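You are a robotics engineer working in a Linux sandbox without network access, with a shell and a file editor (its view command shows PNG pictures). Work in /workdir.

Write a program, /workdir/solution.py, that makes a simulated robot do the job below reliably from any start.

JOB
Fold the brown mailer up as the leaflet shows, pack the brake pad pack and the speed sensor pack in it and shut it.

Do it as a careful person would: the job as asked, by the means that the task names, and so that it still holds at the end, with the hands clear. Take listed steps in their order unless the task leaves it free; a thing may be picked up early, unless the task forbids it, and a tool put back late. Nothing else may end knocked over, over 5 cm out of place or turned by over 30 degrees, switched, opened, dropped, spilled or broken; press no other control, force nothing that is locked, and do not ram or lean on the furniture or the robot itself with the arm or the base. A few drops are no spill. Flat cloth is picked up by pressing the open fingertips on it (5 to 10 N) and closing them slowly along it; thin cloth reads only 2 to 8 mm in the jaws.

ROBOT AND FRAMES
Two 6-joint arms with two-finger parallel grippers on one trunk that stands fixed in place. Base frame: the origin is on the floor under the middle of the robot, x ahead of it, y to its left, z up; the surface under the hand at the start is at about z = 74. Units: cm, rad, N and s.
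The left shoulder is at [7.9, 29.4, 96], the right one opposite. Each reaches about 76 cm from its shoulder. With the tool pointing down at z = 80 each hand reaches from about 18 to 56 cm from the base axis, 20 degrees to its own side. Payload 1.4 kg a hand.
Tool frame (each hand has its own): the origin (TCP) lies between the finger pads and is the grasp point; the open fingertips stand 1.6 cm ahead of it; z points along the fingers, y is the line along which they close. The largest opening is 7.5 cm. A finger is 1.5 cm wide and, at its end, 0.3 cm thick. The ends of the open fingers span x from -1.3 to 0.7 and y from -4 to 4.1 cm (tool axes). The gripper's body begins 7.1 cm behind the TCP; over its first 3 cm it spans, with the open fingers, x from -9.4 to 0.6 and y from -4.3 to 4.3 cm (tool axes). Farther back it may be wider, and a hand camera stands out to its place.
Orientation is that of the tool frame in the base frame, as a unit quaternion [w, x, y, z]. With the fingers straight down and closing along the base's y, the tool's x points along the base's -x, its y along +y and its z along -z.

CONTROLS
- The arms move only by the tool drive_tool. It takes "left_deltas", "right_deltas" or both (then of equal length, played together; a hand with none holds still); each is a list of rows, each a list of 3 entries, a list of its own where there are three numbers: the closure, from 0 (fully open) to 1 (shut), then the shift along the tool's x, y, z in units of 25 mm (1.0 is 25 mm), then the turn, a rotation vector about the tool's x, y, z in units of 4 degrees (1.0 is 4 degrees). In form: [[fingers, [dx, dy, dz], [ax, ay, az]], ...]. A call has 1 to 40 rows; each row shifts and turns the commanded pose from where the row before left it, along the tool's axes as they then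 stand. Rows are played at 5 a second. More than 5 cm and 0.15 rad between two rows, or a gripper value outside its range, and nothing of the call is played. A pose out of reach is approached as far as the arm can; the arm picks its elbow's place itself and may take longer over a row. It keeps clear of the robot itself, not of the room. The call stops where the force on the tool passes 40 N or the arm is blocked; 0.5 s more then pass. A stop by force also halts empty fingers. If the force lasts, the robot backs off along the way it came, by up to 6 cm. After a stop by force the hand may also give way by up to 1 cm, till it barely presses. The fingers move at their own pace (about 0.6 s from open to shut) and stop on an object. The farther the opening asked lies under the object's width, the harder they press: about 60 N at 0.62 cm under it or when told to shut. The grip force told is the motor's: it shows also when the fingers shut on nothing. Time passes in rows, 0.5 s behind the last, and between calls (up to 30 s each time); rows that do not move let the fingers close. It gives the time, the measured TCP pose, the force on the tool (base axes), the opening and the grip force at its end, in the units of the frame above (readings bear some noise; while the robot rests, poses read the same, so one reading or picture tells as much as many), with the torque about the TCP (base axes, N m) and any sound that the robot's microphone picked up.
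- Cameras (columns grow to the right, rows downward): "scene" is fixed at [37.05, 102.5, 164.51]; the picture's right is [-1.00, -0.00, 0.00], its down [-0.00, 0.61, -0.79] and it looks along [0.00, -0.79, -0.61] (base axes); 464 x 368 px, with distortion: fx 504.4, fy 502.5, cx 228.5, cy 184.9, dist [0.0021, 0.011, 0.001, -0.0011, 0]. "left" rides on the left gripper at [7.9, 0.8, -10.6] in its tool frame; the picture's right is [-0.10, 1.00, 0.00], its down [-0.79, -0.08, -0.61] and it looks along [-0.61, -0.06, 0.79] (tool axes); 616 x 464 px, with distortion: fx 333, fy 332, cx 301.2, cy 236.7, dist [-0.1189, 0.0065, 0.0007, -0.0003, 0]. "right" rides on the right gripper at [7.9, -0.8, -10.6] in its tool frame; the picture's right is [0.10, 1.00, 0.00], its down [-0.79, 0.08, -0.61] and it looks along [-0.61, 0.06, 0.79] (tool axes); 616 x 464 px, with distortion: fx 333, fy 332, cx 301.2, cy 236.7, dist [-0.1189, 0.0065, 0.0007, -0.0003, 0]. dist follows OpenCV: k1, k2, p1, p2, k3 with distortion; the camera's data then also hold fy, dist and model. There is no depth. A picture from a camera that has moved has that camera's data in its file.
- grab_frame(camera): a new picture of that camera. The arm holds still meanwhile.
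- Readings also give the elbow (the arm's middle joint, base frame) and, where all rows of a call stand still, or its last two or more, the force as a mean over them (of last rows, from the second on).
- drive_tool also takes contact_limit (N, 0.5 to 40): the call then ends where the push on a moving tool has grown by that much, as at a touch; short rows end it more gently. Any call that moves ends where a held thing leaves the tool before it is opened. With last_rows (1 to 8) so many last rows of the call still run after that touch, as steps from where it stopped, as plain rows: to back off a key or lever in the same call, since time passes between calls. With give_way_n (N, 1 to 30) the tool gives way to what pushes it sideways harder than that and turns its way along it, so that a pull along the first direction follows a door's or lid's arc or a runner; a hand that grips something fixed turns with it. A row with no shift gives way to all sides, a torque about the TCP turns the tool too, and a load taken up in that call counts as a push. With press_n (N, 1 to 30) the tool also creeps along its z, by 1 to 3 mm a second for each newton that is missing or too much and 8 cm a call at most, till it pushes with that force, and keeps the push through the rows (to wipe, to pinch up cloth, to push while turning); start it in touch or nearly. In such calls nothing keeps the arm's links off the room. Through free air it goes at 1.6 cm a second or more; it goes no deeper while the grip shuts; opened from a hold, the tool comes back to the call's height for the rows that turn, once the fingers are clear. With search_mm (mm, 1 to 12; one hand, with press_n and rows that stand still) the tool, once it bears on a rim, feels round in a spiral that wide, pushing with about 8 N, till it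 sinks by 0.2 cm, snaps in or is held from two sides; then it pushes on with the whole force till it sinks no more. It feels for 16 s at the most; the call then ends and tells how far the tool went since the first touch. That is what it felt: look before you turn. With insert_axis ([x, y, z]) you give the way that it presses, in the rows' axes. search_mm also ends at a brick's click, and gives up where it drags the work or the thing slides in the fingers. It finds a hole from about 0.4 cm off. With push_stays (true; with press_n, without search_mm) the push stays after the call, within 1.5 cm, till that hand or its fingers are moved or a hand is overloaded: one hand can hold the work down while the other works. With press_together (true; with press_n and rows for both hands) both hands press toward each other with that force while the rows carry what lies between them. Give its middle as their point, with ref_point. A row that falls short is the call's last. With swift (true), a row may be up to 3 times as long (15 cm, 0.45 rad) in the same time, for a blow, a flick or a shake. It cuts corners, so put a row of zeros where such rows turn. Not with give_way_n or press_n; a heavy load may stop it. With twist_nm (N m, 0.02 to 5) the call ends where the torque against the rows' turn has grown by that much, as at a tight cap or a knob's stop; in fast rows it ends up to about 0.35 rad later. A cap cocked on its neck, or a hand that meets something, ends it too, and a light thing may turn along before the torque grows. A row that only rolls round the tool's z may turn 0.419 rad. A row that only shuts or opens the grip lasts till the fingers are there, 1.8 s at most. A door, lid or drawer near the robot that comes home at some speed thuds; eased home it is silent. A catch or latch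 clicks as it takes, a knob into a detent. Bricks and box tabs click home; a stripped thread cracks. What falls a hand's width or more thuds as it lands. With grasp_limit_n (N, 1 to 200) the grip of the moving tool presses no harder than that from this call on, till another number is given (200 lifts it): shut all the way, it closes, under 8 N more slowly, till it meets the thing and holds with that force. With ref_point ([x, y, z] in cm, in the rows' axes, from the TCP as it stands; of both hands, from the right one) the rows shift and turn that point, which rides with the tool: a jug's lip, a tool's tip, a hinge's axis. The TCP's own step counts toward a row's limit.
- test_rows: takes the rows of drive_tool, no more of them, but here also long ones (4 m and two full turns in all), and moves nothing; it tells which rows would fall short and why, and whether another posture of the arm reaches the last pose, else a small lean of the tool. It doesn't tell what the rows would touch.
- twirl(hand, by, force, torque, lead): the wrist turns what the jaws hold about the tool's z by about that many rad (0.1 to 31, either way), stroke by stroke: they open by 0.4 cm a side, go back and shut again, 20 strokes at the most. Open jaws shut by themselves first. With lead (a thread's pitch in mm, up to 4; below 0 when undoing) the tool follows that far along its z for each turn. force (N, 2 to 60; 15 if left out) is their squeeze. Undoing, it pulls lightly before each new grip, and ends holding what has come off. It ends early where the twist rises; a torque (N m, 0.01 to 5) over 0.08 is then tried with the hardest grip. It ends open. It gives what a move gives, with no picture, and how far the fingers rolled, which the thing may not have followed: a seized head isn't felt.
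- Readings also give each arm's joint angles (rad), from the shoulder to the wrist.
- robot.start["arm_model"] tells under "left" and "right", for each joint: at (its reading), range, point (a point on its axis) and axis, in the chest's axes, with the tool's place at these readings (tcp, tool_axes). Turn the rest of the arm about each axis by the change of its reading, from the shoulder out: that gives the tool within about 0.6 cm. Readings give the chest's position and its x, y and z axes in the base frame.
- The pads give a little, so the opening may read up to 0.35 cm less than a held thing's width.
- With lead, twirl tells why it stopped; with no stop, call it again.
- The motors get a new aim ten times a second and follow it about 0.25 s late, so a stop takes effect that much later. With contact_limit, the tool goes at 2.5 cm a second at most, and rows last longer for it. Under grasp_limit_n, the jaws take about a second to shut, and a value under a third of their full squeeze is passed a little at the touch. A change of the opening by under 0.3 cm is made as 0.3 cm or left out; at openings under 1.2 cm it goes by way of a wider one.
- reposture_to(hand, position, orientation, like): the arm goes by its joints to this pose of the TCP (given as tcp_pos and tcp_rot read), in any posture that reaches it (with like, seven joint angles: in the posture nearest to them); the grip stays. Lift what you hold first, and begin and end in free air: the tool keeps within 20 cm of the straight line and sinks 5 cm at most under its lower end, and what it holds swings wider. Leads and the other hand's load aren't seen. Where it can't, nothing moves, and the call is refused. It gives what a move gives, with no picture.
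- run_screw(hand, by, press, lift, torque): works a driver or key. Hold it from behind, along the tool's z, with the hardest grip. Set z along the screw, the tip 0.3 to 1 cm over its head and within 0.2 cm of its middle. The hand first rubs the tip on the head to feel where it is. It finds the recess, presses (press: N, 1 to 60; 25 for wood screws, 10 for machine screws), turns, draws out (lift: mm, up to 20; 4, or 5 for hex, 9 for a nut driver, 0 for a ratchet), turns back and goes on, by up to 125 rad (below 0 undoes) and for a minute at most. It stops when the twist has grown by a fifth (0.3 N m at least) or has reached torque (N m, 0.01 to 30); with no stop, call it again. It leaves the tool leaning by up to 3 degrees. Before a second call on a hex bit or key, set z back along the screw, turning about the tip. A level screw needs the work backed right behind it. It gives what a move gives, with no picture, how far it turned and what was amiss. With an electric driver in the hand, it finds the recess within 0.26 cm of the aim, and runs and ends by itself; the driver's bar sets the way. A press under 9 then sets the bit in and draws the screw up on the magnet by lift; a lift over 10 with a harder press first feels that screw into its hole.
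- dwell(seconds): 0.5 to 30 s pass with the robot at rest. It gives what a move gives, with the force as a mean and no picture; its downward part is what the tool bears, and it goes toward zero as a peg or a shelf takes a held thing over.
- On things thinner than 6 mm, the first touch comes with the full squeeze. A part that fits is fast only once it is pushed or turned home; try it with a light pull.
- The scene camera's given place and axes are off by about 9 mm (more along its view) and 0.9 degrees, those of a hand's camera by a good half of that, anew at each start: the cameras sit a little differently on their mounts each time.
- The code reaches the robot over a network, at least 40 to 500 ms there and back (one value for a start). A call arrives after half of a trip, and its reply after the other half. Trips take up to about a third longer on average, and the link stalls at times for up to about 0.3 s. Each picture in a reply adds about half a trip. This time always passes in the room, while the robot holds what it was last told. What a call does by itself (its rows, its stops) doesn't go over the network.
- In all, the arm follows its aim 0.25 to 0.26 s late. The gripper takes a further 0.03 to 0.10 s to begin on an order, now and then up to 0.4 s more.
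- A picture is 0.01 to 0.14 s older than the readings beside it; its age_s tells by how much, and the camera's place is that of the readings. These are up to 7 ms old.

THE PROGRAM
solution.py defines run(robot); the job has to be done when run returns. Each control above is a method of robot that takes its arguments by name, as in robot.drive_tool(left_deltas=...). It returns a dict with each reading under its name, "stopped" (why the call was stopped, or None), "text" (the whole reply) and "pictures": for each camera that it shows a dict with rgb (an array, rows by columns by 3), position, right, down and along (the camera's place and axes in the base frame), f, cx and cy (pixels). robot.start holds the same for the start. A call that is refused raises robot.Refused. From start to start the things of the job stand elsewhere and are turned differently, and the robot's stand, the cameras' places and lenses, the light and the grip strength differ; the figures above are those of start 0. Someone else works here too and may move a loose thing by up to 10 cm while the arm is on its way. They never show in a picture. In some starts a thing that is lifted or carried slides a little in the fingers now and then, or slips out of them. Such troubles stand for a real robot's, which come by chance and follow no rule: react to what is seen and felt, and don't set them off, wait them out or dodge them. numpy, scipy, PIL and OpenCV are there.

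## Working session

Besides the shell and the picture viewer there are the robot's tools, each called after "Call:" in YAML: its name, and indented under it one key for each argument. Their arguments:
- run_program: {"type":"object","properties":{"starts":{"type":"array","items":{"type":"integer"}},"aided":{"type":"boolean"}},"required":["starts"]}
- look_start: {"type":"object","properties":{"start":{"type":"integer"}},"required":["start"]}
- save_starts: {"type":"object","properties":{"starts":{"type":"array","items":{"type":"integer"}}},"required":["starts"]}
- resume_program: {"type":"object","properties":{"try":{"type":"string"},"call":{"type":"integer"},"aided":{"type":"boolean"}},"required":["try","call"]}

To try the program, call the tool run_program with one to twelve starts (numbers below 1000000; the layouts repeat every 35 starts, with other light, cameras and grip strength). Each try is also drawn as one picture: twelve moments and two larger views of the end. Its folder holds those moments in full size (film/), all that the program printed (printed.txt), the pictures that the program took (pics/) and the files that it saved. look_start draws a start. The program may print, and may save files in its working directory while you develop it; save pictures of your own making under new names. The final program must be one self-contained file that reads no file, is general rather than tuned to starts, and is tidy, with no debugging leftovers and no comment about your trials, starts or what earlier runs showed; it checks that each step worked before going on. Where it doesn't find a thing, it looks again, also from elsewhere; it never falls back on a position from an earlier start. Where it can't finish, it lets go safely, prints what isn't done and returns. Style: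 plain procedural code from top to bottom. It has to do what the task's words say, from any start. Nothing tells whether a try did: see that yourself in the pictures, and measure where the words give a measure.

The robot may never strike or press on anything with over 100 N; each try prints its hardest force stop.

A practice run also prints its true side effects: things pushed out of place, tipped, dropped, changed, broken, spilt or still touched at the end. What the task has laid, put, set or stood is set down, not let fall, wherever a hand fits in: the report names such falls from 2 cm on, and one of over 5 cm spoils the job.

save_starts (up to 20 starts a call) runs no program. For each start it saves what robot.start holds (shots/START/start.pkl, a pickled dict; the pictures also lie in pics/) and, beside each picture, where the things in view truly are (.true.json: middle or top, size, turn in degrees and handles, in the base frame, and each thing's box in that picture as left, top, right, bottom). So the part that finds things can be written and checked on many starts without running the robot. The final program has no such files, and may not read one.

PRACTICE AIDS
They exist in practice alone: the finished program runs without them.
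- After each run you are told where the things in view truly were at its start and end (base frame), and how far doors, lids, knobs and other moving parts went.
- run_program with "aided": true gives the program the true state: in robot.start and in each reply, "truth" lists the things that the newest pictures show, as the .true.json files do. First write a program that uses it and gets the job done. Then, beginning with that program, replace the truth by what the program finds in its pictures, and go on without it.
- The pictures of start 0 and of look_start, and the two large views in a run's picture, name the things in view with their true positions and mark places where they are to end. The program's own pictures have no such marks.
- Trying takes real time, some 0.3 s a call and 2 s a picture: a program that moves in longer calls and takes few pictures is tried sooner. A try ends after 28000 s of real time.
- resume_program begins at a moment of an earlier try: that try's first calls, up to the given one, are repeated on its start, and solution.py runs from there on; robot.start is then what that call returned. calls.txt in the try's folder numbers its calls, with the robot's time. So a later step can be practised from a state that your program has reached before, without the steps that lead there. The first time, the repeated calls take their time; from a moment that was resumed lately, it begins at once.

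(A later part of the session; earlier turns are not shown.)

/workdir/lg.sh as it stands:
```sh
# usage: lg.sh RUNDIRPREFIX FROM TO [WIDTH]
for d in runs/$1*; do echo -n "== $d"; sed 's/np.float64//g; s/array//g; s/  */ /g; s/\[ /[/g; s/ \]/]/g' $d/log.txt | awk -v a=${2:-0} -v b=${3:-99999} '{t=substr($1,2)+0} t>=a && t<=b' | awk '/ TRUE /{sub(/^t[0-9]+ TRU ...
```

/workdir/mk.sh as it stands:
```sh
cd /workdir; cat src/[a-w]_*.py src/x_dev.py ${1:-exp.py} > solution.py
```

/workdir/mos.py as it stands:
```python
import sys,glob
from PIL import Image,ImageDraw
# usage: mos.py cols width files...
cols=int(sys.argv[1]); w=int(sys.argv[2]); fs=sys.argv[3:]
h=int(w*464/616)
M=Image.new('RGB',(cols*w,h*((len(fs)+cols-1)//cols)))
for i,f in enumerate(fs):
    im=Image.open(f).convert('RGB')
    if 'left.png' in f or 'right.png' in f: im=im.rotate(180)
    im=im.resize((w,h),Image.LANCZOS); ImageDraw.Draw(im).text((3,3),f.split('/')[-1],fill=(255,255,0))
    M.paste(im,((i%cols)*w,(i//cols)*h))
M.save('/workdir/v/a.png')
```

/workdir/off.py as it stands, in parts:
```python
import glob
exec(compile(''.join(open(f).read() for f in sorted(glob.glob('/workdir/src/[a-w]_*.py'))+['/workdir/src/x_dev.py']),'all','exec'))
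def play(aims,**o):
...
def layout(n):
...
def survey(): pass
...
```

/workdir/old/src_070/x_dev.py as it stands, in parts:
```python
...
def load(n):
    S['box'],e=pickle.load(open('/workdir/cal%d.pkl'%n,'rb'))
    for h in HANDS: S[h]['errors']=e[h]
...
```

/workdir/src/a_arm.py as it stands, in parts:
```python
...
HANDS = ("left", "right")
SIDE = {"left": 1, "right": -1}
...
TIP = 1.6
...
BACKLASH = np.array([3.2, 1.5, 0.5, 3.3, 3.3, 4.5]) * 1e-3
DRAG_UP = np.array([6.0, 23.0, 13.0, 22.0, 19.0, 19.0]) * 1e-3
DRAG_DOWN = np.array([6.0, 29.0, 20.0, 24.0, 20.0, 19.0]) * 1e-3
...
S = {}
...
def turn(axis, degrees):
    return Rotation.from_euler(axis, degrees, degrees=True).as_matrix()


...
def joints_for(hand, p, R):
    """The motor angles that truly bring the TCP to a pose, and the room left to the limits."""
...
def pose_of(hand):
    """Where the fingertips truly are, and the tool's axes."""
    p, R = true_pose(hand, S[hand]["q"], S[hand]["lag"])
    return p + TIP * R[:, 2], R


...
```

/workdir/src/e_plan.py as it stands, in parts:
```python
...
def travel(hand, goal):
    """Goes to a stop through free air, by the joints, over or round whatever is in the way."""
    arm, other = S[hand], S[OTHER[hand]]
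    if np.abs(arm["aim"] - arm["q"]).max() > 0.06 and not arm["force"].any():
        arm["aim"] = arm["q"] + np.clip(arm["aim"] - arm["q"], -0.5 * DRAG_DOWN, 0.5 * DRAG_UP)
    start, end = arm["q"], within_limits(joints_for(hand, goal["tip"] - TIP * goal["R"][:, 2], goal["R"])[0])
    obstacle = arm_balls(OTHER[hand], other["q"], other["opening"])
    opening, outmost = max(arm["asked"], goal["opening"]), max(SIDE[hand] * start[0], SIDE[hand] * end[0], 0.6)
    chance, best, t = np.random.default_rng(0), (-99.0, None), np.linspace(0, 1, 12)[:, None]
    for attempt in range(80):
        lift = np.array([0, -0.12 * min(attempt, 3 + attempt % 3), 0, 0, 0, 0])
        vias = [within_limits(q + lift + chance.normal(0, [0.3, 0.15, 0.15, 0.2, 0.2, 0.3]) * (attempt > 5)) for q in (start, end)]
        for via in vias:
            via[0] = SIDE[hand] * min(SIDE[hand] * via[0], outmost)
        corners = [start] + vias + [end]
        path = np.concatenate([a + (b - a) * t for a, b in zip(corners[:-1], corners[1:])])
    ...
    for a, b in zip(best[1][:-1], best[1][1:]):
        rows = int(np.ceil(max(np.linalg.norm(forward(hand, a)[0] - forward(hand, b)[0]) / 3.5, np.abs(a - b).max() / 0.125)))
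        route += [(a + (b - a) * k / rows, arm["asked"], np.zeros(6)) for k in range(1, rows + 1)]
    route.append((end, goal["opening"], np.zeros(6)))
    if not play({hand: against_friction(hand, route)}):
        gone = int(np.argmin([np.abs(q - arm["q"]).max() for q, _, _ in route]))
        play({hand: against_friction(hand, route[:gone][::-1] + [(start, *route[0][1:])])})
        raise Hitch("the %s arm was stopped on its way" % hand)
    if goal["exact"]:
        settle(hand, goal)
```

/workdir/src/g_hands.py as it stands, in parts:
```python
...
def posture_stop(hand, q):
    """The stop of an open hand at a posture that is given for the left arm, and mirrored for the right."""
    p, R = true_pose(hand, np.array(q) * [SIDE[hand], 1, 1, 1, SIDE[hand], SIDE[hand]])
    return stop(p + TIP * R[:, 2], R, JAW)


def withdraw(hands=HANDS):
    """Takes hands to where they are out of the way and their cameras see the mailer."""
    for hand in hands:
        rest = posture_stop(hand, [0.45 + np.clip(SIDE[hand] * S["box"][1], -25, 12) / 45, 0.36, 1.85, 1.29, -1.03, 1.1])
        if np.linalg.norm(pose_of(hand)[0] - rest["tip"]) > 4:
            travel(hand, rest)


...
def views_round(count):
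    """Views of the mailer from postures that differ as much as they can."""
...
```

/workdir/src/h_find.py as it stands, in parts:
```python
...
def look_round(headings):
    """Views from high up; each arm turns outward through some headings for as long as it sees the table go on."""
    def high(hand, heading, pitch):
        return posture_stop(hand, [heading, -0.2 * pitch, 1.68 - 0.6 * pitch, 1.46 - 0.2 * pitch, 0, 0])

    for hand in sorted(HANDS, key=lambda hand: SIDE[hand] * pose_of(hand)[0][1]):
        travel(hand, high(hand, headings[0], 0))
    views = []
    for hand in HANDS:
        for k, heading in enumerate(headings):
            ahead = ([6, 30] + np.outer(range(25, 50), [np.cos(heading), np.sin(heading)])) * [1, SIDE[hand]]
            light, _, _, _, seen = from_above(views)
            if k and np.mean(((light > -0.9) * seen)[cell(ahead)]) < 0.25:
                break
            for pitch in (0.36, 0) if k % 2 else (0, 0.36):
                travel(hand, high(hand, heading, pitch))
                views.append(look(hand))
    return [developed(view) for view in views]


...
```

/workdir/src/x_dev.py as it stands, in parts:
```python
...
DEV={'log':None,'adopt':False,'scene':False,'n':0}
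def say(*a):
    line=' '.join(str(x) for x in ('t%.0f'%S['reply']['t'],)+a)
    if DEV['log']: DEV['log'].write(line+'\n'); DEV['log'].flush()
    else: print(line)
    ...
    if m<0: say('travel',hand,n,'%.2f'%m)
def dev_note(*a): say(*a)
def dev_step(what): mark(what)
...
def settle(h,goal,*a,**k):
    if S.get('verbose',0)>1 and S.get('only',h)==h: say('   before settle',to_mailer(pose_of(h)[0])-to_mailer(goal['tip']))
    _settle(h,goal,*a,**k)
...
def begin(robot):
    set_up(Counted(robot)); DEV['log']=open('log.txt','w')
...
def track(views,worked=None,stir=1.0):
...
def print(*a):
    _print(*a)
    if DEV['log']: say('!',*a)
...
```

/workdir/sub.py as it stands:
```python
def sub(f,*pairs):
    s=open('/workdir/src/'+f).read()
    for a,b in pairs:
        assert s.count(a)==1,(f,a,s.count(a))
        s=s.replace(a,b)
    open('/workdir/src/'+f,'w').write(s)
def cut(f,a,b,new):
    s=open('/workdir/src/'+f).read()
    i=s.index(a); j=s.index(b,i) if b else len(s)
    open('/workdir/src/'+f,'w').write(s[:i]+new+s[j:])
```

```bash
cd /workdir; cat > t.py <<'E'
import glob,json,numpy as np
for n in range(20):
    T={}
    for f in glob.glob('/workdir/shots/%d/pics/*.true.json'%n):
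        d=json.load(open(f))
        for t in (d if isinstance(d,list) else d.get('things',[])): T[t['name']]=t
    c=json.load(open('/workdir/shots/%d/pics/000_scene.json'%n))
    print(n,np.round(c['position']),[(k[:6],np.round(t['centre'][:2]).astype(int).tolist()) for k,t in T.items() if not k.startswith('brown mailer ')])
E
python3 t.py; python3 mos.py 5 320 $(for n in 0 2 3 4 5 6 7 8 9 10 11 12 13 15 16; do echo shots/$n/pics/000_scene.png; done)
```

```text
0 [ 37. 102. 165.] [('brown ', [40, 8]), ('brake ', [36, 30]), ('speed ', [41, -34])]
1 [  51. -115.  148.] [('brown ', [50, -10]), ('brake ', [41, 19]), ('speed ', [54, -38])]
2 [ 19. -95. 171.] [('brown ', [52, -7]), ('brake ', [43, 28]), ('speed ', [32, -29])]
3 [ -1. -67. 136.] [('brown ', [46, -7]), ('brake ', [38, 42]), ('speed ', [33, -33])]
4 [ 70.  40. 162.] [('brown ', [45, -20]), ('brake ', [62, -5]), ('speed ', [32, -59])]
5 [  8.  87. 164.] [('brown ', [49, -6]), ('brake ', [34, 19]), ('speed ', [42, -25])]
6 [  4.  37. 167.] [('brown ', [44, -11]), ('brake ', [55, 14]), ('speed ', [53, -39]), ('folded', [48, 69])]
7 [-31. -84. 168.] [('brown ', [31, -22]), ('brake ', [58, -18]), ('speed ', [25, -50])]
8 [ 36. -13. 185.] [('brown ', [49, 2]), ('brake ', [49, 26]), ('speed ', [53, -37])]
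9 [ 12.  73. 136.] [('brown ', [40, 10]), ('brake ', [37, 33]), ('speed ', [53, -29])]
10 [ 18.  65. 140.] [('brown ', [36, -4]), ('brake ', [31, 25]), ('speed ', [54, -40])]
11 [ 31.  19. 177.] [('brown ', [42, -10]), ('brake ', [58, 17]), ('speed ', [53, -36])]
12 [ 22.  -2. 186.] [('brown ', [45, -10]), ('brake ', [41, 39]), ('speed ', [44, -32]), ('folded', [38, 79])]
13 [-56.  57. 186.] [('brown ', [27, 40]), ('brake ', [1, 56]), ('speed ', [40, 10])]
14 [ 41. -49. 158.] [('brown ', [49, 8]), ('brake ', [40, 27]), ('speed ', [44, -22])]
15 [ 55.  61. 143.] [('brown ', [37, -20]), ('brake ', [57, 3]), ('speed ', [24, -46])]
16 [  3. -70. 144.] [('brown ', [40, -3]), ('brake ', [46, 26]), ('speed ', [29, -32])]
17 [ -51. -144.  224.] [('brown ', [36, 3]), ('brake ', [49, 31]), ('speed ', [46, -37]), ('leafle', [72, -18])]
18 [ 19.  83. 141.] [('brown ', [40, 7]), ('brake ', [30, 43]), ('speed ', [40, -24])]
19 [ 33.  49. 162.] [('brown ', [37, 1]), ('brake ', [37, 26]), ('speed ', [43, -28])]
```

View /workdir/v/a.png

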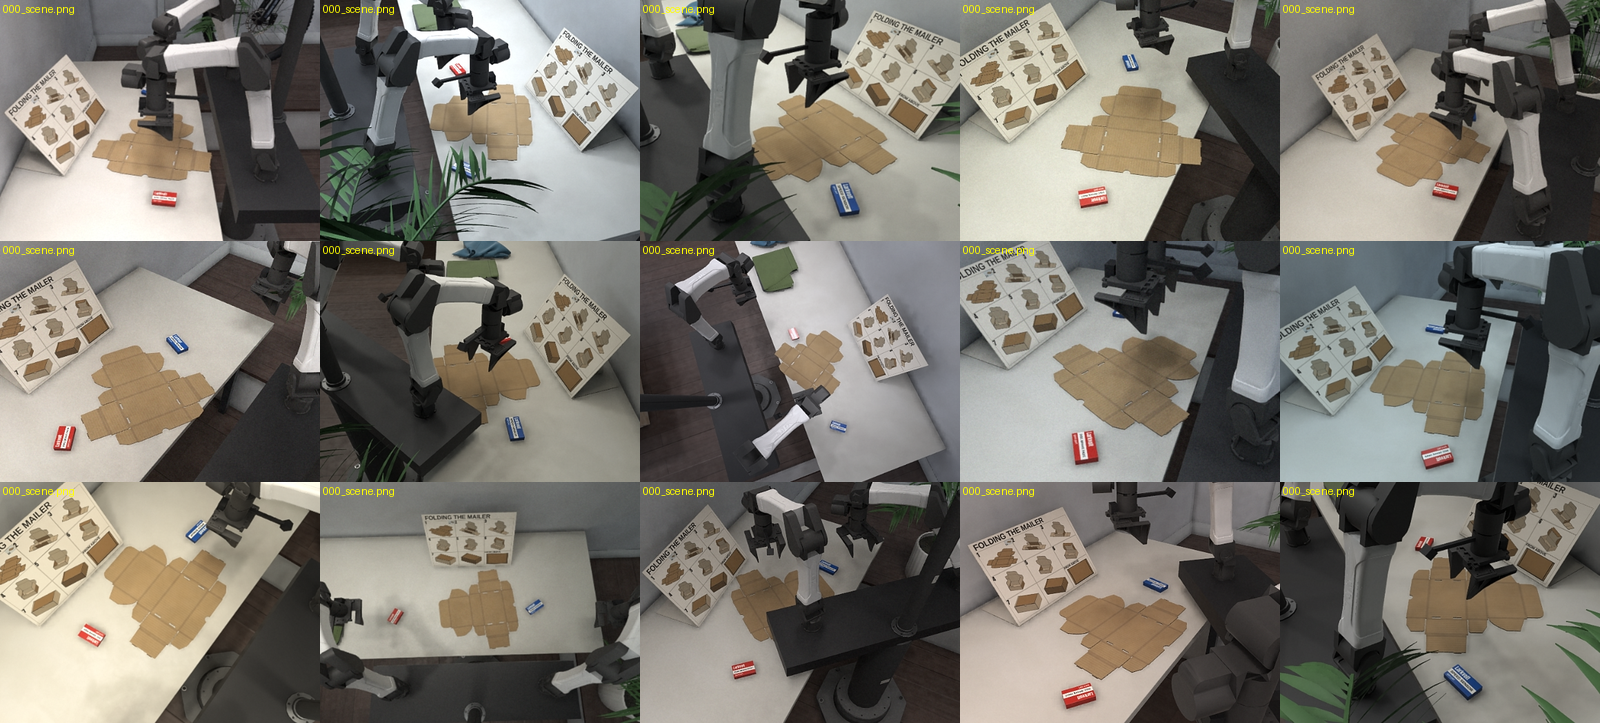

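```bash
cd /workdir; cat > /tmp/e.py <<'E'
exec(open('/workdir/sub.py').read())
sub('h_find.py',("""        return posture_stop(hand, [heading, -0.2 * pitch, 1.68 - 0.6 * pitch, 1.46 - 0.2 * pitch, 0, 0])
""","""        swing = min(heading, 0.25)
        R = turn("z", np.degrees(SIDE[hand] * (heading - swing)))
        view = posture_stop(hand, [swing, -0.2 * pitch, 1.68 - 0.6 * pitch, 1.46 - 0.2 * pitch, 0, 0])
        return dict(view, R=R @ view["R"])
"""),("each arm turns outward through","each hand turns outward through"))
sub('e_plan.py',("""    if np.abs(arm["aim"] - arm["q"]).max() > 0.06 and not arm["force"].any():
        arm["aim"] = arm["q"] + np.clip(arm["aim"] - arm["q"], -0.5 * DRAG_DOWN, 0.5 * DRAG_UP)
""",""),("SIDE[hand] * end[0], 0.6)","SIDE[hand] * end[0], 0.45)"),
("""    if goal["exact"]:
        settle(hand, goal)
""","""    # In free air, what the joints miss tells how far the motors' aim has strayed from where it is thought to be.
    miss = end - arm["q"] + BACKLASH * arm["lag"]
    dev_miss(hand, goal, miss)
    arm["aim"] = arm["aim"] - np.clip(0.8 * miss - 0.5 * np.clip(miss, -0.012, 0.012), -0.06, 0.06) * (not arm["load"])
    if goal["exact"]:
        settle(hand, goal)
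"""))
sub('g_hands.py',("[0.45 + np.clip(SIDE[hand] * S[\"box\"][1], -25, 12) / 45,","[0.45 + np.clip(SIDE[hand] * S[\"box\"][1], -25, 0) / 45,"))
sub('x_dev.py',("def dev_note(*a)","""def dev_miss(h,goal,miss):
    e=np.linalg.norm(pose_of(h)[0]-goal['tip']); DEV.setdefault('miss',[]).append(e)
    if e>1.3 or S.get('misses'): say('miss',h[0],'%.2f'%e,(miss*1e3).round(),np.degrees(S[h]['q']).round())
def dev_note(*a)"""))
E
python3 /tmp/e.py; cat > exp.py <<'E'
def run(robot):
    begin(robot); S['misses']=1; survey(); withdraw(); track(views_round(3))
E
sh mk.sh; cat > t.py <<'E'
exec(open('off.py').read())
layout(1)
for h in HANDS:
  for heading in (0.7,1.05,1.8):
    for pitch in (0,.36):
        swing = min(heading, 0.25)
        R = turn("z", np.degrees(SIDE[h] * (heading - swing)))
        view = posture_stop(h, [swing, -0.2 * pitch, 1.68 - 0.6 * pitch, 1.46 - 0.2 * pitch, 0, 0])
        R=R@view['R']; print(h,heading,view['tip'],joints_for(h,view['tip']-TIP*R[:,2],R))
E
python3 t.py
```

```text
left 0.7 [ 27.7  35.6 100. ] (array([ 0.3, -0. ,  1.7,  1.5, -0. ,  0.4]), np.float64(0.0767737989169246))
left 0.7 [ 32.9  36.9 106.9] (array([ 0.2, -0.1,  1.4,  1.4,  0.2,  0.5]), np.float64(0.10348056103188452))
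left 1.05 [ 27.7  35.6 100. ] (array([ 0.4, -0. ,  1.7,  1.5, -0. ,  0.7]), np.float64(0.07675132521722916))
left 1.05 [ 32.9  36.9 106.9] (array([ 0.2, -0. ,  1.4,  1.5,  0.3,  0.8]), np.float64(0.020624308316095075))
left 1.8 [ 27.7  35.6 100. ] (array([ 0.4, -0.2,  1.8,  1.5, -0. ,  1.4]), np.float64(0.06819092828268691))
left 1.8 [ 32.9  36.9 106.9] (array([0.2, 0.1, 1.2, 1.8, 0.4, 1.6]), np.float64(-0.2521016635959594))
right 0.7 [ 27.7 -35.6 100. ] (array([-0.3, -0. ,  1.7,  1.5,  0. , -0.4]), np.float64(0.0767737989169246))
right 0.7 [ 32.9 -36.9 106.9] (array([-0.2, -0.1,  1.4,  1.4, -0.2, -0.5]), np.float64(0.10348056103188452))
right 1.05 [ 27.7 -35.6 100. ] (array([-0.4, -0. ,  1.7,  1.5,  0. , -0.7]), np.float64(0.07675132521722916))
right 1.05 [ 32.9 -36.9 106.9] (array([-0.2, -0. ,  1.4,  1.5, -0.3, -0.8]), np.float64(0.020624308316095075))
right 1.8 [ 27.7 -35.6 100. ] (array([-0.4, -0.2,  1.8,  1.5,  0. , -1.4]), np.float64(0.06819092828268691))
right 1.8 [ 32.9 -36.9 106.9] (array([-0.2,  0.1,  1.2,  1.8, -0.4, -1.6]), np.float64(-0.2521016635959594))
```

```bash
cd /workdir; cat > /tmp/e.py <<'E'
exec(open('/workdir/sub.py').read())
sub('h_find.py',("""        R = turn("z", np.degrees(SIDE[hand] * (heading - swing)))
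        view = posture_stop(hand, [swing, -0.2 * pitch, 1.68 - 0.6 * pitch, 1.46 - 0.2 * pitch, 0, 0])
        return dict(view, R=R @ view["R"])
""","""        return posture_stop(hand, [swing, -0.2 * pitch, 1.68 - 0.6 * pitch, 1.46 - 0.2 * pitch, pitch * np.sin(heading - swing), heading - swing])
"""))
E
python3 /tmp/e.py; sh mk.sh
```

```text
(no output)
```

Call:
run_program:
  starts: [1,7,13]
  aided: true

```text
start 1: the program ran to its end; ended at 116 s after 45 calls; force stops 0; side effects: none; picture: runs/113_start1/film.png
truly, at the start (base frame, cm): brown mailer middle [49.8, -9.5, 74.1], turned -114.0 degrees; brake pad pack middle [40.8, 19.3, 74.8], turned -9.0 degrees; brown mailer inside top [50.2, -9.7, 74.3], turned -114.0 degrees; speed sensor pack middle [54.4, -38.2, 74.8], turned 180.0 degrees; brown mailer right front ear middle [37.5, -16.5, 74.1], turned to -0.0 degrees (shut 90.0, open 0.0); brown mailer right inner wall middle [42.2, -26.5, 74.1], turned to 0.0 degrees (shut 90.0, open 0.0); brown mailer right wall top middle [43.5, -23.6, 74.1], turned to 0.0 degrees (shut 90.0, open 0.0); brown mailer right outer wall middle [44.8, -20.7, 74.1], turned to -0.0 degrees (shut 90.0, open 0.0); brown mailer front wall middle [42.1, -6.0, 74.1], turned to 0.0 degrees (shut 90.0, open 0.0); brown mailer right back ear middle [52.8, -23.4, 74.1], turned to 0.0 degrees (shut 90.0, open 0.0); brown mailer left front ear middle [46.9, 4.4, 74.1], turned to -0.0 degrees (shut 90.0, open 0.0); brown mailer back wall middle [57.7, -13.0, 74.1], turned to -0.0 degrees (shut 90.0, open 0.0); brown mailer right lid wing middle [61.2, -25.9, 74.1], turned to 0.0 degrees (shut 90.0, open 0.0); brown mailer left outer wall middle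 [54.9, 1.7, 74.1], turned to -0.0 degrees (shut 90.0, open 0.0); brown mailer left wall top middle [56.2, 4.6, 74.1], turned to 0.0 degrees (shut 90.0, open 0.0); brown mailer left inner wall middle [57.5, 7.5, 74.1], turned to 0.0 degrees (shut 90.0, open 0.0)
truly, at the end (base frame, cm): brown mailer middle [49.8, -9.5, 74.1], turned -114.0 degrees; brake pad pack middle [40.8, 19.3, 74.8], turned -9.0 degrees; brown mailer inside top [50.2, -9.7, 74.3], turned -114.0 degrees; speed sensor pack middle [54.4, -38.2, 74.8], turned 180.0 degrees; brown mailer right inner wall middle [42.2, -26.5, 74.1], turned to 0.0 degrees (shut 90.0, open 0.0); brown mailer right wall top middle [43.5, -23.6, 74.1], turned to 0.0 degrees (shut 90.0, open 0.0); brown mailer right outer wall middle [44.8, -20.7, 74.1], turned to -0.0 degrees (shut 90.0, open 0.0); brown mailer right front ear middle [37.5, -16.5, 74.1], turned to -0.0 degrees (shut 90.0, open 0.0); brown mailer right back ear middle [52.8, -23.4, 74.1], turned to 0.0 degrees (shut 90.0, open 0.0); brown mailer left front ear middle [46.9, 4.4, 74.1], turned to -0.0 degrees (shut 90.0, open 0.0); brown mailer front wall middle [42.1, -6.0, 74.1], turned to 0.0 degrees (shut 90.0, open 0.0); brown mailer right lid wing middle [61.2, -25.9, 74.1], turned to 0.0 degrees (shut 90.0, open 0.0); brown mailer back wall middle [57.7, -13.0, 74.1], turned to -0.0 degrees (shut 90.0, open 0.0); brown mailer left inner wall middle [57.5, 7.5, 74.1], turned to 0.0 degrees (shut 90.0, open 0.0); brown mailer left wall top middle [56.2, 4.6, 74.1], turned to 0.0 degrees (shut 90.0, open 0.0); brown mailer left outer wall middle [54.9, 1.7, 74.1], turned to -0.0 degrees (shut 90.0, open 0.0)
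truly, parts that move: brown mailer right front ear turns from 90 (shut) to 0 (open) degrees: -0 at the start, -0 to -0 on the way, -0 at the end; brown mailer right inner wall turns from 90 (shut) to 0 (open) degrees: 0 at the start, 0 to 0 on the way, 0 at the end; brown mailer right wall top turns from 90 (shut) to 0 (open) degrees: 0 at the start, 0 to 0 on the way, 0 at the end; brown mailer right outer wall turns from 90 (shut) to 0 (open) degrees: -0 at the start, -0 to -0 on the way, -0 at the end; brown mailer front wall turns from 90 (shut) to 0 (open) degrees: 0 at the start, 0 to 0 on the way, 0 at the end; brown mailer right back ear turns from 90 (shut) to 0 (open) degrees: 0 at the start, 0 to 0 on the way, 0 at the end; brown mailer left front ear turns from 90 (shut) to 0 (open) degrees: -0 at the start, -0 to -0 on the way, -0 at the end; brown mailer back wall turns from 90 (shut) to 0 (open) degrees: -0 at the start, -0 to -0 on the way, -0 at the end

start 7: the program ran to its end; ended at 73 s after 35 calls; force stops 0; side effects: none; picture: runs/113_start7/film.png
truly, at the start (base frame, cm): brown mailer middle [30.7, -22.2, 74.1], turned -129.0 degrees; brake pad pack middle [58.4, -17.5, 74.8], turned -28.0 degrees; brown mailer inside top [31.0, -22.4, 74.3], turned -129.0 degrees; speed sensor pack middle [24.6, -50.2, 74.8], turned -131.0 degrees; brown mailer right outer wall middle [23.0, -31.7, 74.1], turned to -0.0 degrees (shut 90.0, open 0.0); brown mailer right back ear middle [30.1, -36.4, 74.1], turned to 0.0 degrees (shut 90.0, open 0.0); brown mailer right wall top middle [21.0, -34.3, 74.1], turned to 0.0 degrees (shut 90.0, open 0.0); brown mailer right inner wall middle [19.0, -36.7, 74.1], turned to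 0.0 degrees (shut 90.0, open 0.0); brown mailer left front ear middle [31.3, -7.9, 74.1], turned to -0.0 degrees (shut 90.0, open 0.0); brown mailer right front ear middle [16.9, -25.9, 74.1], turned to -0.0 degrees (shut 90.0, open 0.0); brown mailer back wall middle [37.4, -27.5, 74.1], turned to -0.0 degrees (shut 90.0, open 0.0); brown mailer right lid wing middle [37.5, -40.9, 74.1], turned to 0.0 degrees (shut 90.0, open 0.0); brown mailer left wall top middle [40.3, -10.1, 74.1], turned to 0.0 degrees (shut 90.0, open 0.0); brown mailer left inner wall middle [42.3, -7.6, 74.1], turned to 0.0 degrees (shut 90.0, open 0.0); brown mailer left outer wall middle [38.3, -12.6, 74.1], turned to -0.0 degrees (shut 90.0, open 0.0); brown mailer front wall middle [24.0, -16.8, 74.1], turned to 0.0 degrees (shut 90.0, open 0.0)
truly, at the end (base frame, cm): brown mailer middle [30.7, -22.2, 74.1], turned -129.0 degrees; brake pad pack middle [58.4, -17.5, 74.8], turned -28.0 degrees; brown mailer inside top [31.0, -22.4, 74.3], turned -129.0 degrees; speed sensor pack middle [24.6, -50.2, 74.8], turned -131.0 degrees; brown mailer back wall middle [37.4, -27.5, 74.1], turned to -0.0 degrees (shut 90.0, open 0.0); brown mailer lid middle [43.9, -32.8, 74.1], turned to -0.0 degrees (shut 90.0, open 0.0); brown mailer left back ear middle [44.4, -18.5, 74.1], turned to 0.0 degrees (shut 90.0, open 0.0); brown mailer left lid wing middle [50.4, -24.8, 74.1], turned to 0.0 degrees (shut 90.0, open 0.0); brown mailer right back ear middle [30.1, -36.4, 74.1], turned to 0.0 degrees (shut 90.0, open 0.0); brown mailer right lid wing middle [37.5, -40.9, 74.1], turned to 0.0 degrees (shut 90.0, open 0.0); brown mailer left outer wall middle [38.3, -12.6, 74.1], turned to -0.0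 degrees (shut 90.0, open 0.0); brown mailer tuck flap middle [50.2, -37.8, 74.1], turned to -0.0 degrees (shut 90.0, open 0.0); brown mailer right outer wall middle [23.0, -31.7, 74.1], turned to -0.0 degrees (shut 90.0, open 0.0); brown mailer left wall top middle [40.3, -10.1, 74.1], turned to 0.0 degrees (shut 90.0, open 0.0); brown mailer front wall middle [24.0, -16.8, 74.1], turned to 0.0 degrees (shut 90.0, open 0.0); brown mailer right wall top middle [21.0, -34.3, 74.1], turned to 0.0 degrees (shut 90.0, open 0.0)
truly, parts that move: brown mailer right outer wall turns from 90 (shut) to 0 (open) degrees: -0 at the start, -0 to -0 on the way, -0 at the end; brown mailer right back ear turns from 90 (shut) to 0 (open) degrees: 0 at the start, 0 to 0 on the way, 0 at the end; brown mailer right wall top turns from 90 (shut) to 0 (open) degrees: 0 at the start, 0 to 0 on the way, 0 at the end; brown mailer right inner wall turns from 90 (shut) to 0 (open) degrees: 0 at the start, 0 to 0 on the way, 0 at the end; brown mailer left front ear turns from 90 (shut) to 0 (open) degrees: -0 at the start, -0 to -0 on the way, -0 at the end; brown mailer right front ear turns from 90 (shut) to 0 (open) degrees: -0 at the start, -0 to -0 on the way, -0 at the end; brown mailer back wall turns from 90 (shut) to 0 (open) degrees: -0 at the start, -0 to -0 on the way, -0 at the end; brown mailer right lid wing turns from 90 (shut) to 0 (open) degrees: 0 at the start, 0 to 0 on the way, 0 at the end

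start 13: the program crashed; ended at 39 s after 34 calls; force stops 1, the hardest at 40 N; side effects: palm is still touched; picture: runs/113_start13/film.png
truly, at the start (base frame, cm): brown mailer middle [27.2, 40.3, 74.1], turned -170.0 degrees; brake pad pack middle [1.4, 56.0, 74.8], turned -91.0 degrees; brown mailer inside top [27.3, 39.9, 74.3], turned -170.0 degrees; speed sensor pack middle [40.5, 9.7, 74.8], turned -143.0 degrees; brown mailer back wall middle [28.7, 31.8, 74.1], turned to -0.0 degrees (shut 90.0, open 0.0); brown mailer tuck flap middle [31.6, 15.7, 74.1], turned to -0.0 degrees (shut 90.0, open 0.0); brown mailer left back ear middle [40.0, 34.0, 74.1], turned to 0.0 degrees (shut 90.0, open 0.0); brown mailer left outer wall middle [39.3, 42.4, 74.1], turned to -0.0 degrees (shut 90.0, open 0.0); brown mailer left wall top middle [42.5, 43.0, 74.1], turned to 0.0 degrees (shut 90.0, open 0.0); brown mailer front wall middle [25.8, 48.7, 74.1], turned to 0.0 degrees (shut 90.0, open 0.0); brown mailer lid middle [30.2, 23.6, 74.1], turned to -0.0 degrees (shut 90.0, open 0.0); brown mailer left front ear middle [37.1, 50.5, 74.1], turned to -0.0 degrees (shut 90.0, open 0.0); brown mailer left lid wing middle [40.4, 25.3, 74.1], turned to 0.0 degrees (shut 90.0, open 0.0); brown mailer left inner wall middle [45.6, 43.5, 74.1], turned to 0.0 degrees (shut 90.0, open 0.0); brown mailer right back ear middle [17.4, 30.0, 74.1], turned to 0.0 degrees (shut 90.0, open 0.0); brown mailer right outer wall middle [15.2, 38.1, 74.1], turned to -0.0 degrees (shut 90.0, open 0.0)
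truly, at the end (base frame, cm): brown mailer middle [27.2, 40.3, 74.1], turned -170.0 degrees; brake pad pack middle [1.4, 56.0, 74.8], turned -91.0 degrees; brown mailer inside top [27.3, 39.9, 74.3], turned -170.0 degrees; speed sensor pack middle [40.5, 9.7, 74.8], turned -143.0 degrees; brown mailer left outer wall middle [39.3, 42.4, 74.1], turned to -0.0 degrees (shut 90.0, open 0.0); brown mailer left back ear middle [40.0, 34.0, 74.1], turned to 0.0 degrees (shut 90.0, open 0.0); brown mailer back wall middle [28.7, 31.8, 74.1], turned to -0.0 degrees (shut 90.0, open 0.0); brown mailer left wall top middle [42.5, 43.0, 74.1], turned to 0.0 degrees (shut 90.0, open 0.0); brown mailer left front ear middle [37.1, 50.5, 74.1], turned to -0.0 degrees (shut 90.0, open 0.0); brown mailer front wall middle [25.8, 48.7, 74.1], turned to 0.0 degrees (shut 90.0, open 0.0); brown mailer left inner wall middle [45.6, 43.5, 74.1], turned to 0.0 degrees (shut 90.0, open 0.0); leaflet middle [47.2, 61.8, 87.3], turned -40.0 degrees; brown mailer left lid wing middle [40.4, 25.3, 74.1], turned to 0.0 degrees (shut 90.0, open 0.0); brown mailer lid middle [30.2, 23.6, 74.1], turned to -0.0 degrees (shut 90.0, open 0.0); brown mailer right back ear middle [17.4, 30.0, 74.1], turned to 0.0 degrees (shut 90.0, open 0.0); brown mailer right outer wall middle [15.2, 38.1, 74.1], turned to -0.0 degrees (shut 90.0, open 0.0)
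truly, parts that move: brown mailer back wall turns from 90 (shut) to 0 (open) degrees: -0 at the start, -0 to -0 on the way, -0 at the end; brown mailer tuck flap turns from 90 (shut) to 0 (open) degrees: -0 at the start, -0 to -0 on the way, -0 at the end; brown mailer left back ear turns from 90 (shut) to 0 (open) degrees: 0 at the start, 0 to 0 on the way, 0 at the end; brown mailer left outer wall turns from 90 (shut) to 0 (open) degrees: -0 at the start, -0 to -0 on the way, -0 at the end; brown mailer left wall top turns from 90 (shut) to 0 (open) degrees: 0 at the start, 0 to 0 on the way, 0 at the end; brown mailer front wall turns from 90 (shut) to 0 (open) degrees: 0 at the start, 0 to 0 on the way, 0 at the end; brown mailer lid turns from 90 (shut) to 0 (open) degrees: -0 at the start, -0 to -0 on the way, -0 at the end; brown mailer left front ear turns from 90 (shut) to 0 (open) degrees: -0 at the start, -0 to -0 on the way, -0 at the end
Traceback (most recent call last):
  File "solution.py", line 2157, in run
    begin(robot); S['misses']=1; survey(); withdraw(); track(views_round(3))
                                 ~~~~~~^^
  File "solution.py", line 1217, in survey
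    views += look_round(headings)
             ~~~~~~~~~~^^^^^^^^^^
  File "solution.py", line 1143, in look_round
    travel(hand, high(hand, heading, pitch))
    ~~~~~~^^^^^^^^^^^^^^^^^^^^^^^^^^^^^^^^^^
  File "solution.py", line 639, in travel
    raise Hitch("the %s arm was stopped on its way" % hand)
<run_path>.Hitch: the right arm was stopped on its way
```

```bash
cd /workdir; sh lg.sh 113 0 9999 260 | sed 's/\.\([] ]\)/\1/g'
```

```text
== runs/113_start1
t3 miss l 0.42 [-0 11 7 -9 0 1] [-46 -1 96 84 0 -0]
t6 miss r 0.36 [-3 4 11 -9 -4 -1] [46 -0 96 84 0 0]
t7 miss l 0.09 [2 -9 5 -4 -3 3] [-46 1 96 84 0 0]
t10 miss l 0.27 [-7 11 -2 3 15 -7] [-45 -5 84 79 -1 0]
t14 miss l 0.60 [-3 -10 8 5 -21 3] [-3 -3 83 79 1 -0]
t16 miss l 0.42 [4 -15 9 0 9 -7] [-3 1 96 84 -1 1]
t20 miss l 0.26 [7 11 2 3 -5 0] [14 -1 96 83 0 26]
t23 miss l 0.40 [-3 16 -4 -1 5 -4] [15 -5 84 79 9 26]
t25 miss r 0.42 [-2 -6 -6 16 2 -6] [46 0 97 83 -0 0]
t28 miss r 0.47 [-0 16 1 3 6 7] [46 -5 84 79 -0 -1]
t31 miss r 0.50 [-2 -18 -0 -4 6 -7] [3 -3 84 80 -0 1]
t34 miss r 0.07 [-2 -15 11 -13 2 7] [3 1 96 85 0 -1]
t37 miss r 0.42 [3 15 4 5 4 -2] [-15 -1 96 83 -0 -26]
t40 miss r 0.46 [1 18 -2 9 -1 6] [-14 -5 84 79 -9 -26]
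t40 obs26 llllllrrrrrr 0.94 [49.7 -9.8 -114.7] err[-0.2 -0.3 -0.4] 
t40 pack brake (([41.2, 18.9, 73.9]), -9, (1.7), (0.35)) ([40.8, 19.3, 74.8], -9.0)
t40 pack speed (([54.5, -38.5, 73.8]), 0, (1.7), (0.46)) ([54.4, -38.2, 74.8], 180.0)
t48 miss l 0.19 [4 -9 2 -1 2 3] [13 21 106 74 -59 63]
t53 miss r 0.59 [-3 -11 -9 14 4 3] [-26 21 107 73 59 -63]
t64 miss l 0.98 [16 14 -11 8 4 -3] [-69 52 72 38 46 -87]
t76 miss l 0.26 [-5 -7 4 -3 10 0] [-46 21 123 -11 15 103]
t82 miss l 0.47 [-7 10 -12 13 -7 -7] [-18 51 65 39 -45 3]
t87 miss l 0.11 [-0 1 3 -2 -1 -4] [14 21 106 74 -59 63]
t98 miss r 0.26 [2 13 -1 -11 -3 10] [49 9 144 -14 -30 91]
t103 miss r 0.33 [-3 -0 -2 -3 -9 -3] [38 40 65 63 -20 3]
t111 miss r 0.11 [-2 9 -1 -10 6 -5] [1 6 149 -20 26 -94]
t116 miss r 0.43 [1 -6 -7 14 4 1] [-26 21 106 73 59 -63]
t116 obs45 lllrrr 0.93 [49.8 -9.7 -114.5] err[-0.1 -0.2 -0.2] 
== runs/113_start13
t2 miss r 0.44 [1 16 -4 -5 7 -6] [46 -1 96 84 -1 1]
t5 miss l 0.43 [-4 6 -6 -11 6 3] [-46 -0 97 84 -1 0]
t6 miss l 0.26 [-0 -6 -1 8 0 -4] [-46 0 96 83 0 0]
t8 miss l 0.52 [-2 14 3 11 10 14] [-46 -5 84 79 -1 -1]
t10 miss l 0.62 [-13 -18 15 -8 -16 -24] [-2 -3 83 80 1 1]
t12 miss l 0.37 [18 -9 5 -13 -2 14] [-4 1 96 85 -0 -1]
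t14 miss l 0.23 [0 18 -8 17 -2 2] [14 -1 97 83 0 26]
t16 miss l 0.38 [-5 14 -2 6 -3 -6] [14 -5 84 79 9 26]
t17 miss r 0.65 [4 -21 -1 13 -2 1] [46 1 96 83 0 -0]
t19 miss r 0.78 [4 16 8 6 14 -5] [46 -5 83 79 -1 0]
t19 obs18 llllllrr 0.80 [28.4 40 189] err[1.2 -0.2 -1] 
t19 pack brake LOST ([1.4, 56.0, 74.8], -91.0)
t19 pack speed (([41.5, 9.3, 73.8]), 36, (1.7), (0.37)) ([40.5, 9.7, 74.8], -143.0)
t22 miss r 7.85 [-106 61 84 137 -193 -98] [32 -3 92 76 11 5]
t25 miss l 0.58 [-1 -4 -9 -13 12 9] [-26 0 97 85 -1 -1]
t26 miss l 0.20 [-2 8 -2 9 1 2] [-26 -1 96 83 0 0]
t28 miss l 0.48 [-3 14 3 1 5 -4] [-26 -5 84 79 -0 0]
t30 miss l 0.56 [-10 -10 0 1 -9 -2] [15 -3 84 80 2 3]
t32 miss l 0.27 [6 -15 4 -13 -4 9] [14 1 96 85 0 2]
t34 miss l 0.27 [7 11 -4 11 1 1] [14 -1 96 83 -0 46]
t36 miss l 0.23 [5 11 -5 4 -9 -10] [14 -5 84 79 15 46]
t38 STOP row 4 (right hand): the force on the tool passed its limit at 40 N (the reading ['as far as the arm can: row 3 (row 3: joint 4 at its end (1 is at the shoulder); short by 0.6 cm and 0.035 rad)']
t38 at right [28 -14.6 102.4] [-172 -14.6 28.4] q [0.5 -0.1 1.6 1.3 0.2 0.1] F [-14.3 22.3 24.3] want [0 0 0] adings are from after the stop); the commanded pose is now the measured one
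== runs/113_start7
t2 miss l 0.49 [4 13 4 -11 1 -6] [-46 -1 96 84 -0 0]
t5 miss r 0.41 [-7 -2 -11 -1 2 9] [46 0 97 84 -0 -1]
t6 miss l 0.41 [-1 -15 -2 5 -1 -1] [-46 1 96 83 0 0]
t7 miss l 0.66 [-5 13 5 11 -8 11] [-46 -5 84 79 0 -1]
t8 miss r 0.29 [-2 -2 -8 11 -2 -3] [46 0 97 83 0 0]
t10 miss r 0.74 [3 21 7 3 1 6] [46 -5 83 79 -0 -1]
t13 miss r 0.54 [-0 -13 -4 -11 4 -14] [3 -3 84 80 -0 1]
t14 miss r 0.16 [-3 -19 16 -13 2 20] [3 1 95 85 0 -1]
t17 miss r 0.51 [3 9 5 16 -1 -2] [-15 -1 96 83 0 -26]
t19 miss r 0.45 [1 18 -2 6 -3 3] [-14 -5 84 79 -9 -26]
t19 obs18 llrrrrrr 0.93 [30 -22.1 -128.8] err[-0.6 0.1 -0.1] 
t19 pack brake (([58.3, -17.7, 73.8]), -27, (1.7), (0.43)) ([58.4, -17.5, 74.8], -28.0)
t19 pack speed (([24.1, -50.6, 73.8]), 50, (1.7), (0.39)) ([24.6, -50.2, 74.8], -131.0)
t24 miss l 0.54 [1 -6 -9 6 -11 1] [-3 21 107 73 -59 63]
t29 miss r 0.48 [-4 -13 4 -1 13 3] [-26 21 106 74 58 -63]
t37 miss l 0.19 [3 -1 5 -6 2 -3] [-67 17 124 -14 -2 -59]
t44 miss l 0.40 [3 14 -13 7 0 -9] [-50 43 63 53 -20 106]
t47 miss l 0.79 [0 -10 -8 2 -5 6] [-39 36 104 6 -43 104]
t50 miss l 0.11 [1 -6 13 -18 -4 8] [-3 21 105 75 -59 62]
t60 miss r 0.54 [-4 34 1 -3 -4 -2] [53 -34 146 52 -20 92]
t64 miss r 0.72 [-5 -27 -4 -7 6 6] [40 18 102 70 -23 -21]
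t69 miss r 0.45 [-8 18 4 2 6 7] [-11 -36 144 47 14 -61]
t73 miss r 0.47 [-3 -11 -4 1 6 15] [-26 21 106 74 59 -64]
t73 obs35 lllrrr 0.90 [29.7 -22.1 -128.7] err[-0.9 0.1 -0] 
```

```bash
cd /workdir; ls runs/113_start13/pics | grep right.png | tr '\n' ' '; python3 mos.py 4 400 runs/113_start13/pics/000_scene.png $(ls runs/113_start13/pics/*_right.png) runs/113_start1/pics/000_right.png $(ls runs/113_start1/pics/*_right.png | sed -n '4,6p')
```

```text
000_right.png 019_right.png 021_right.png 
```

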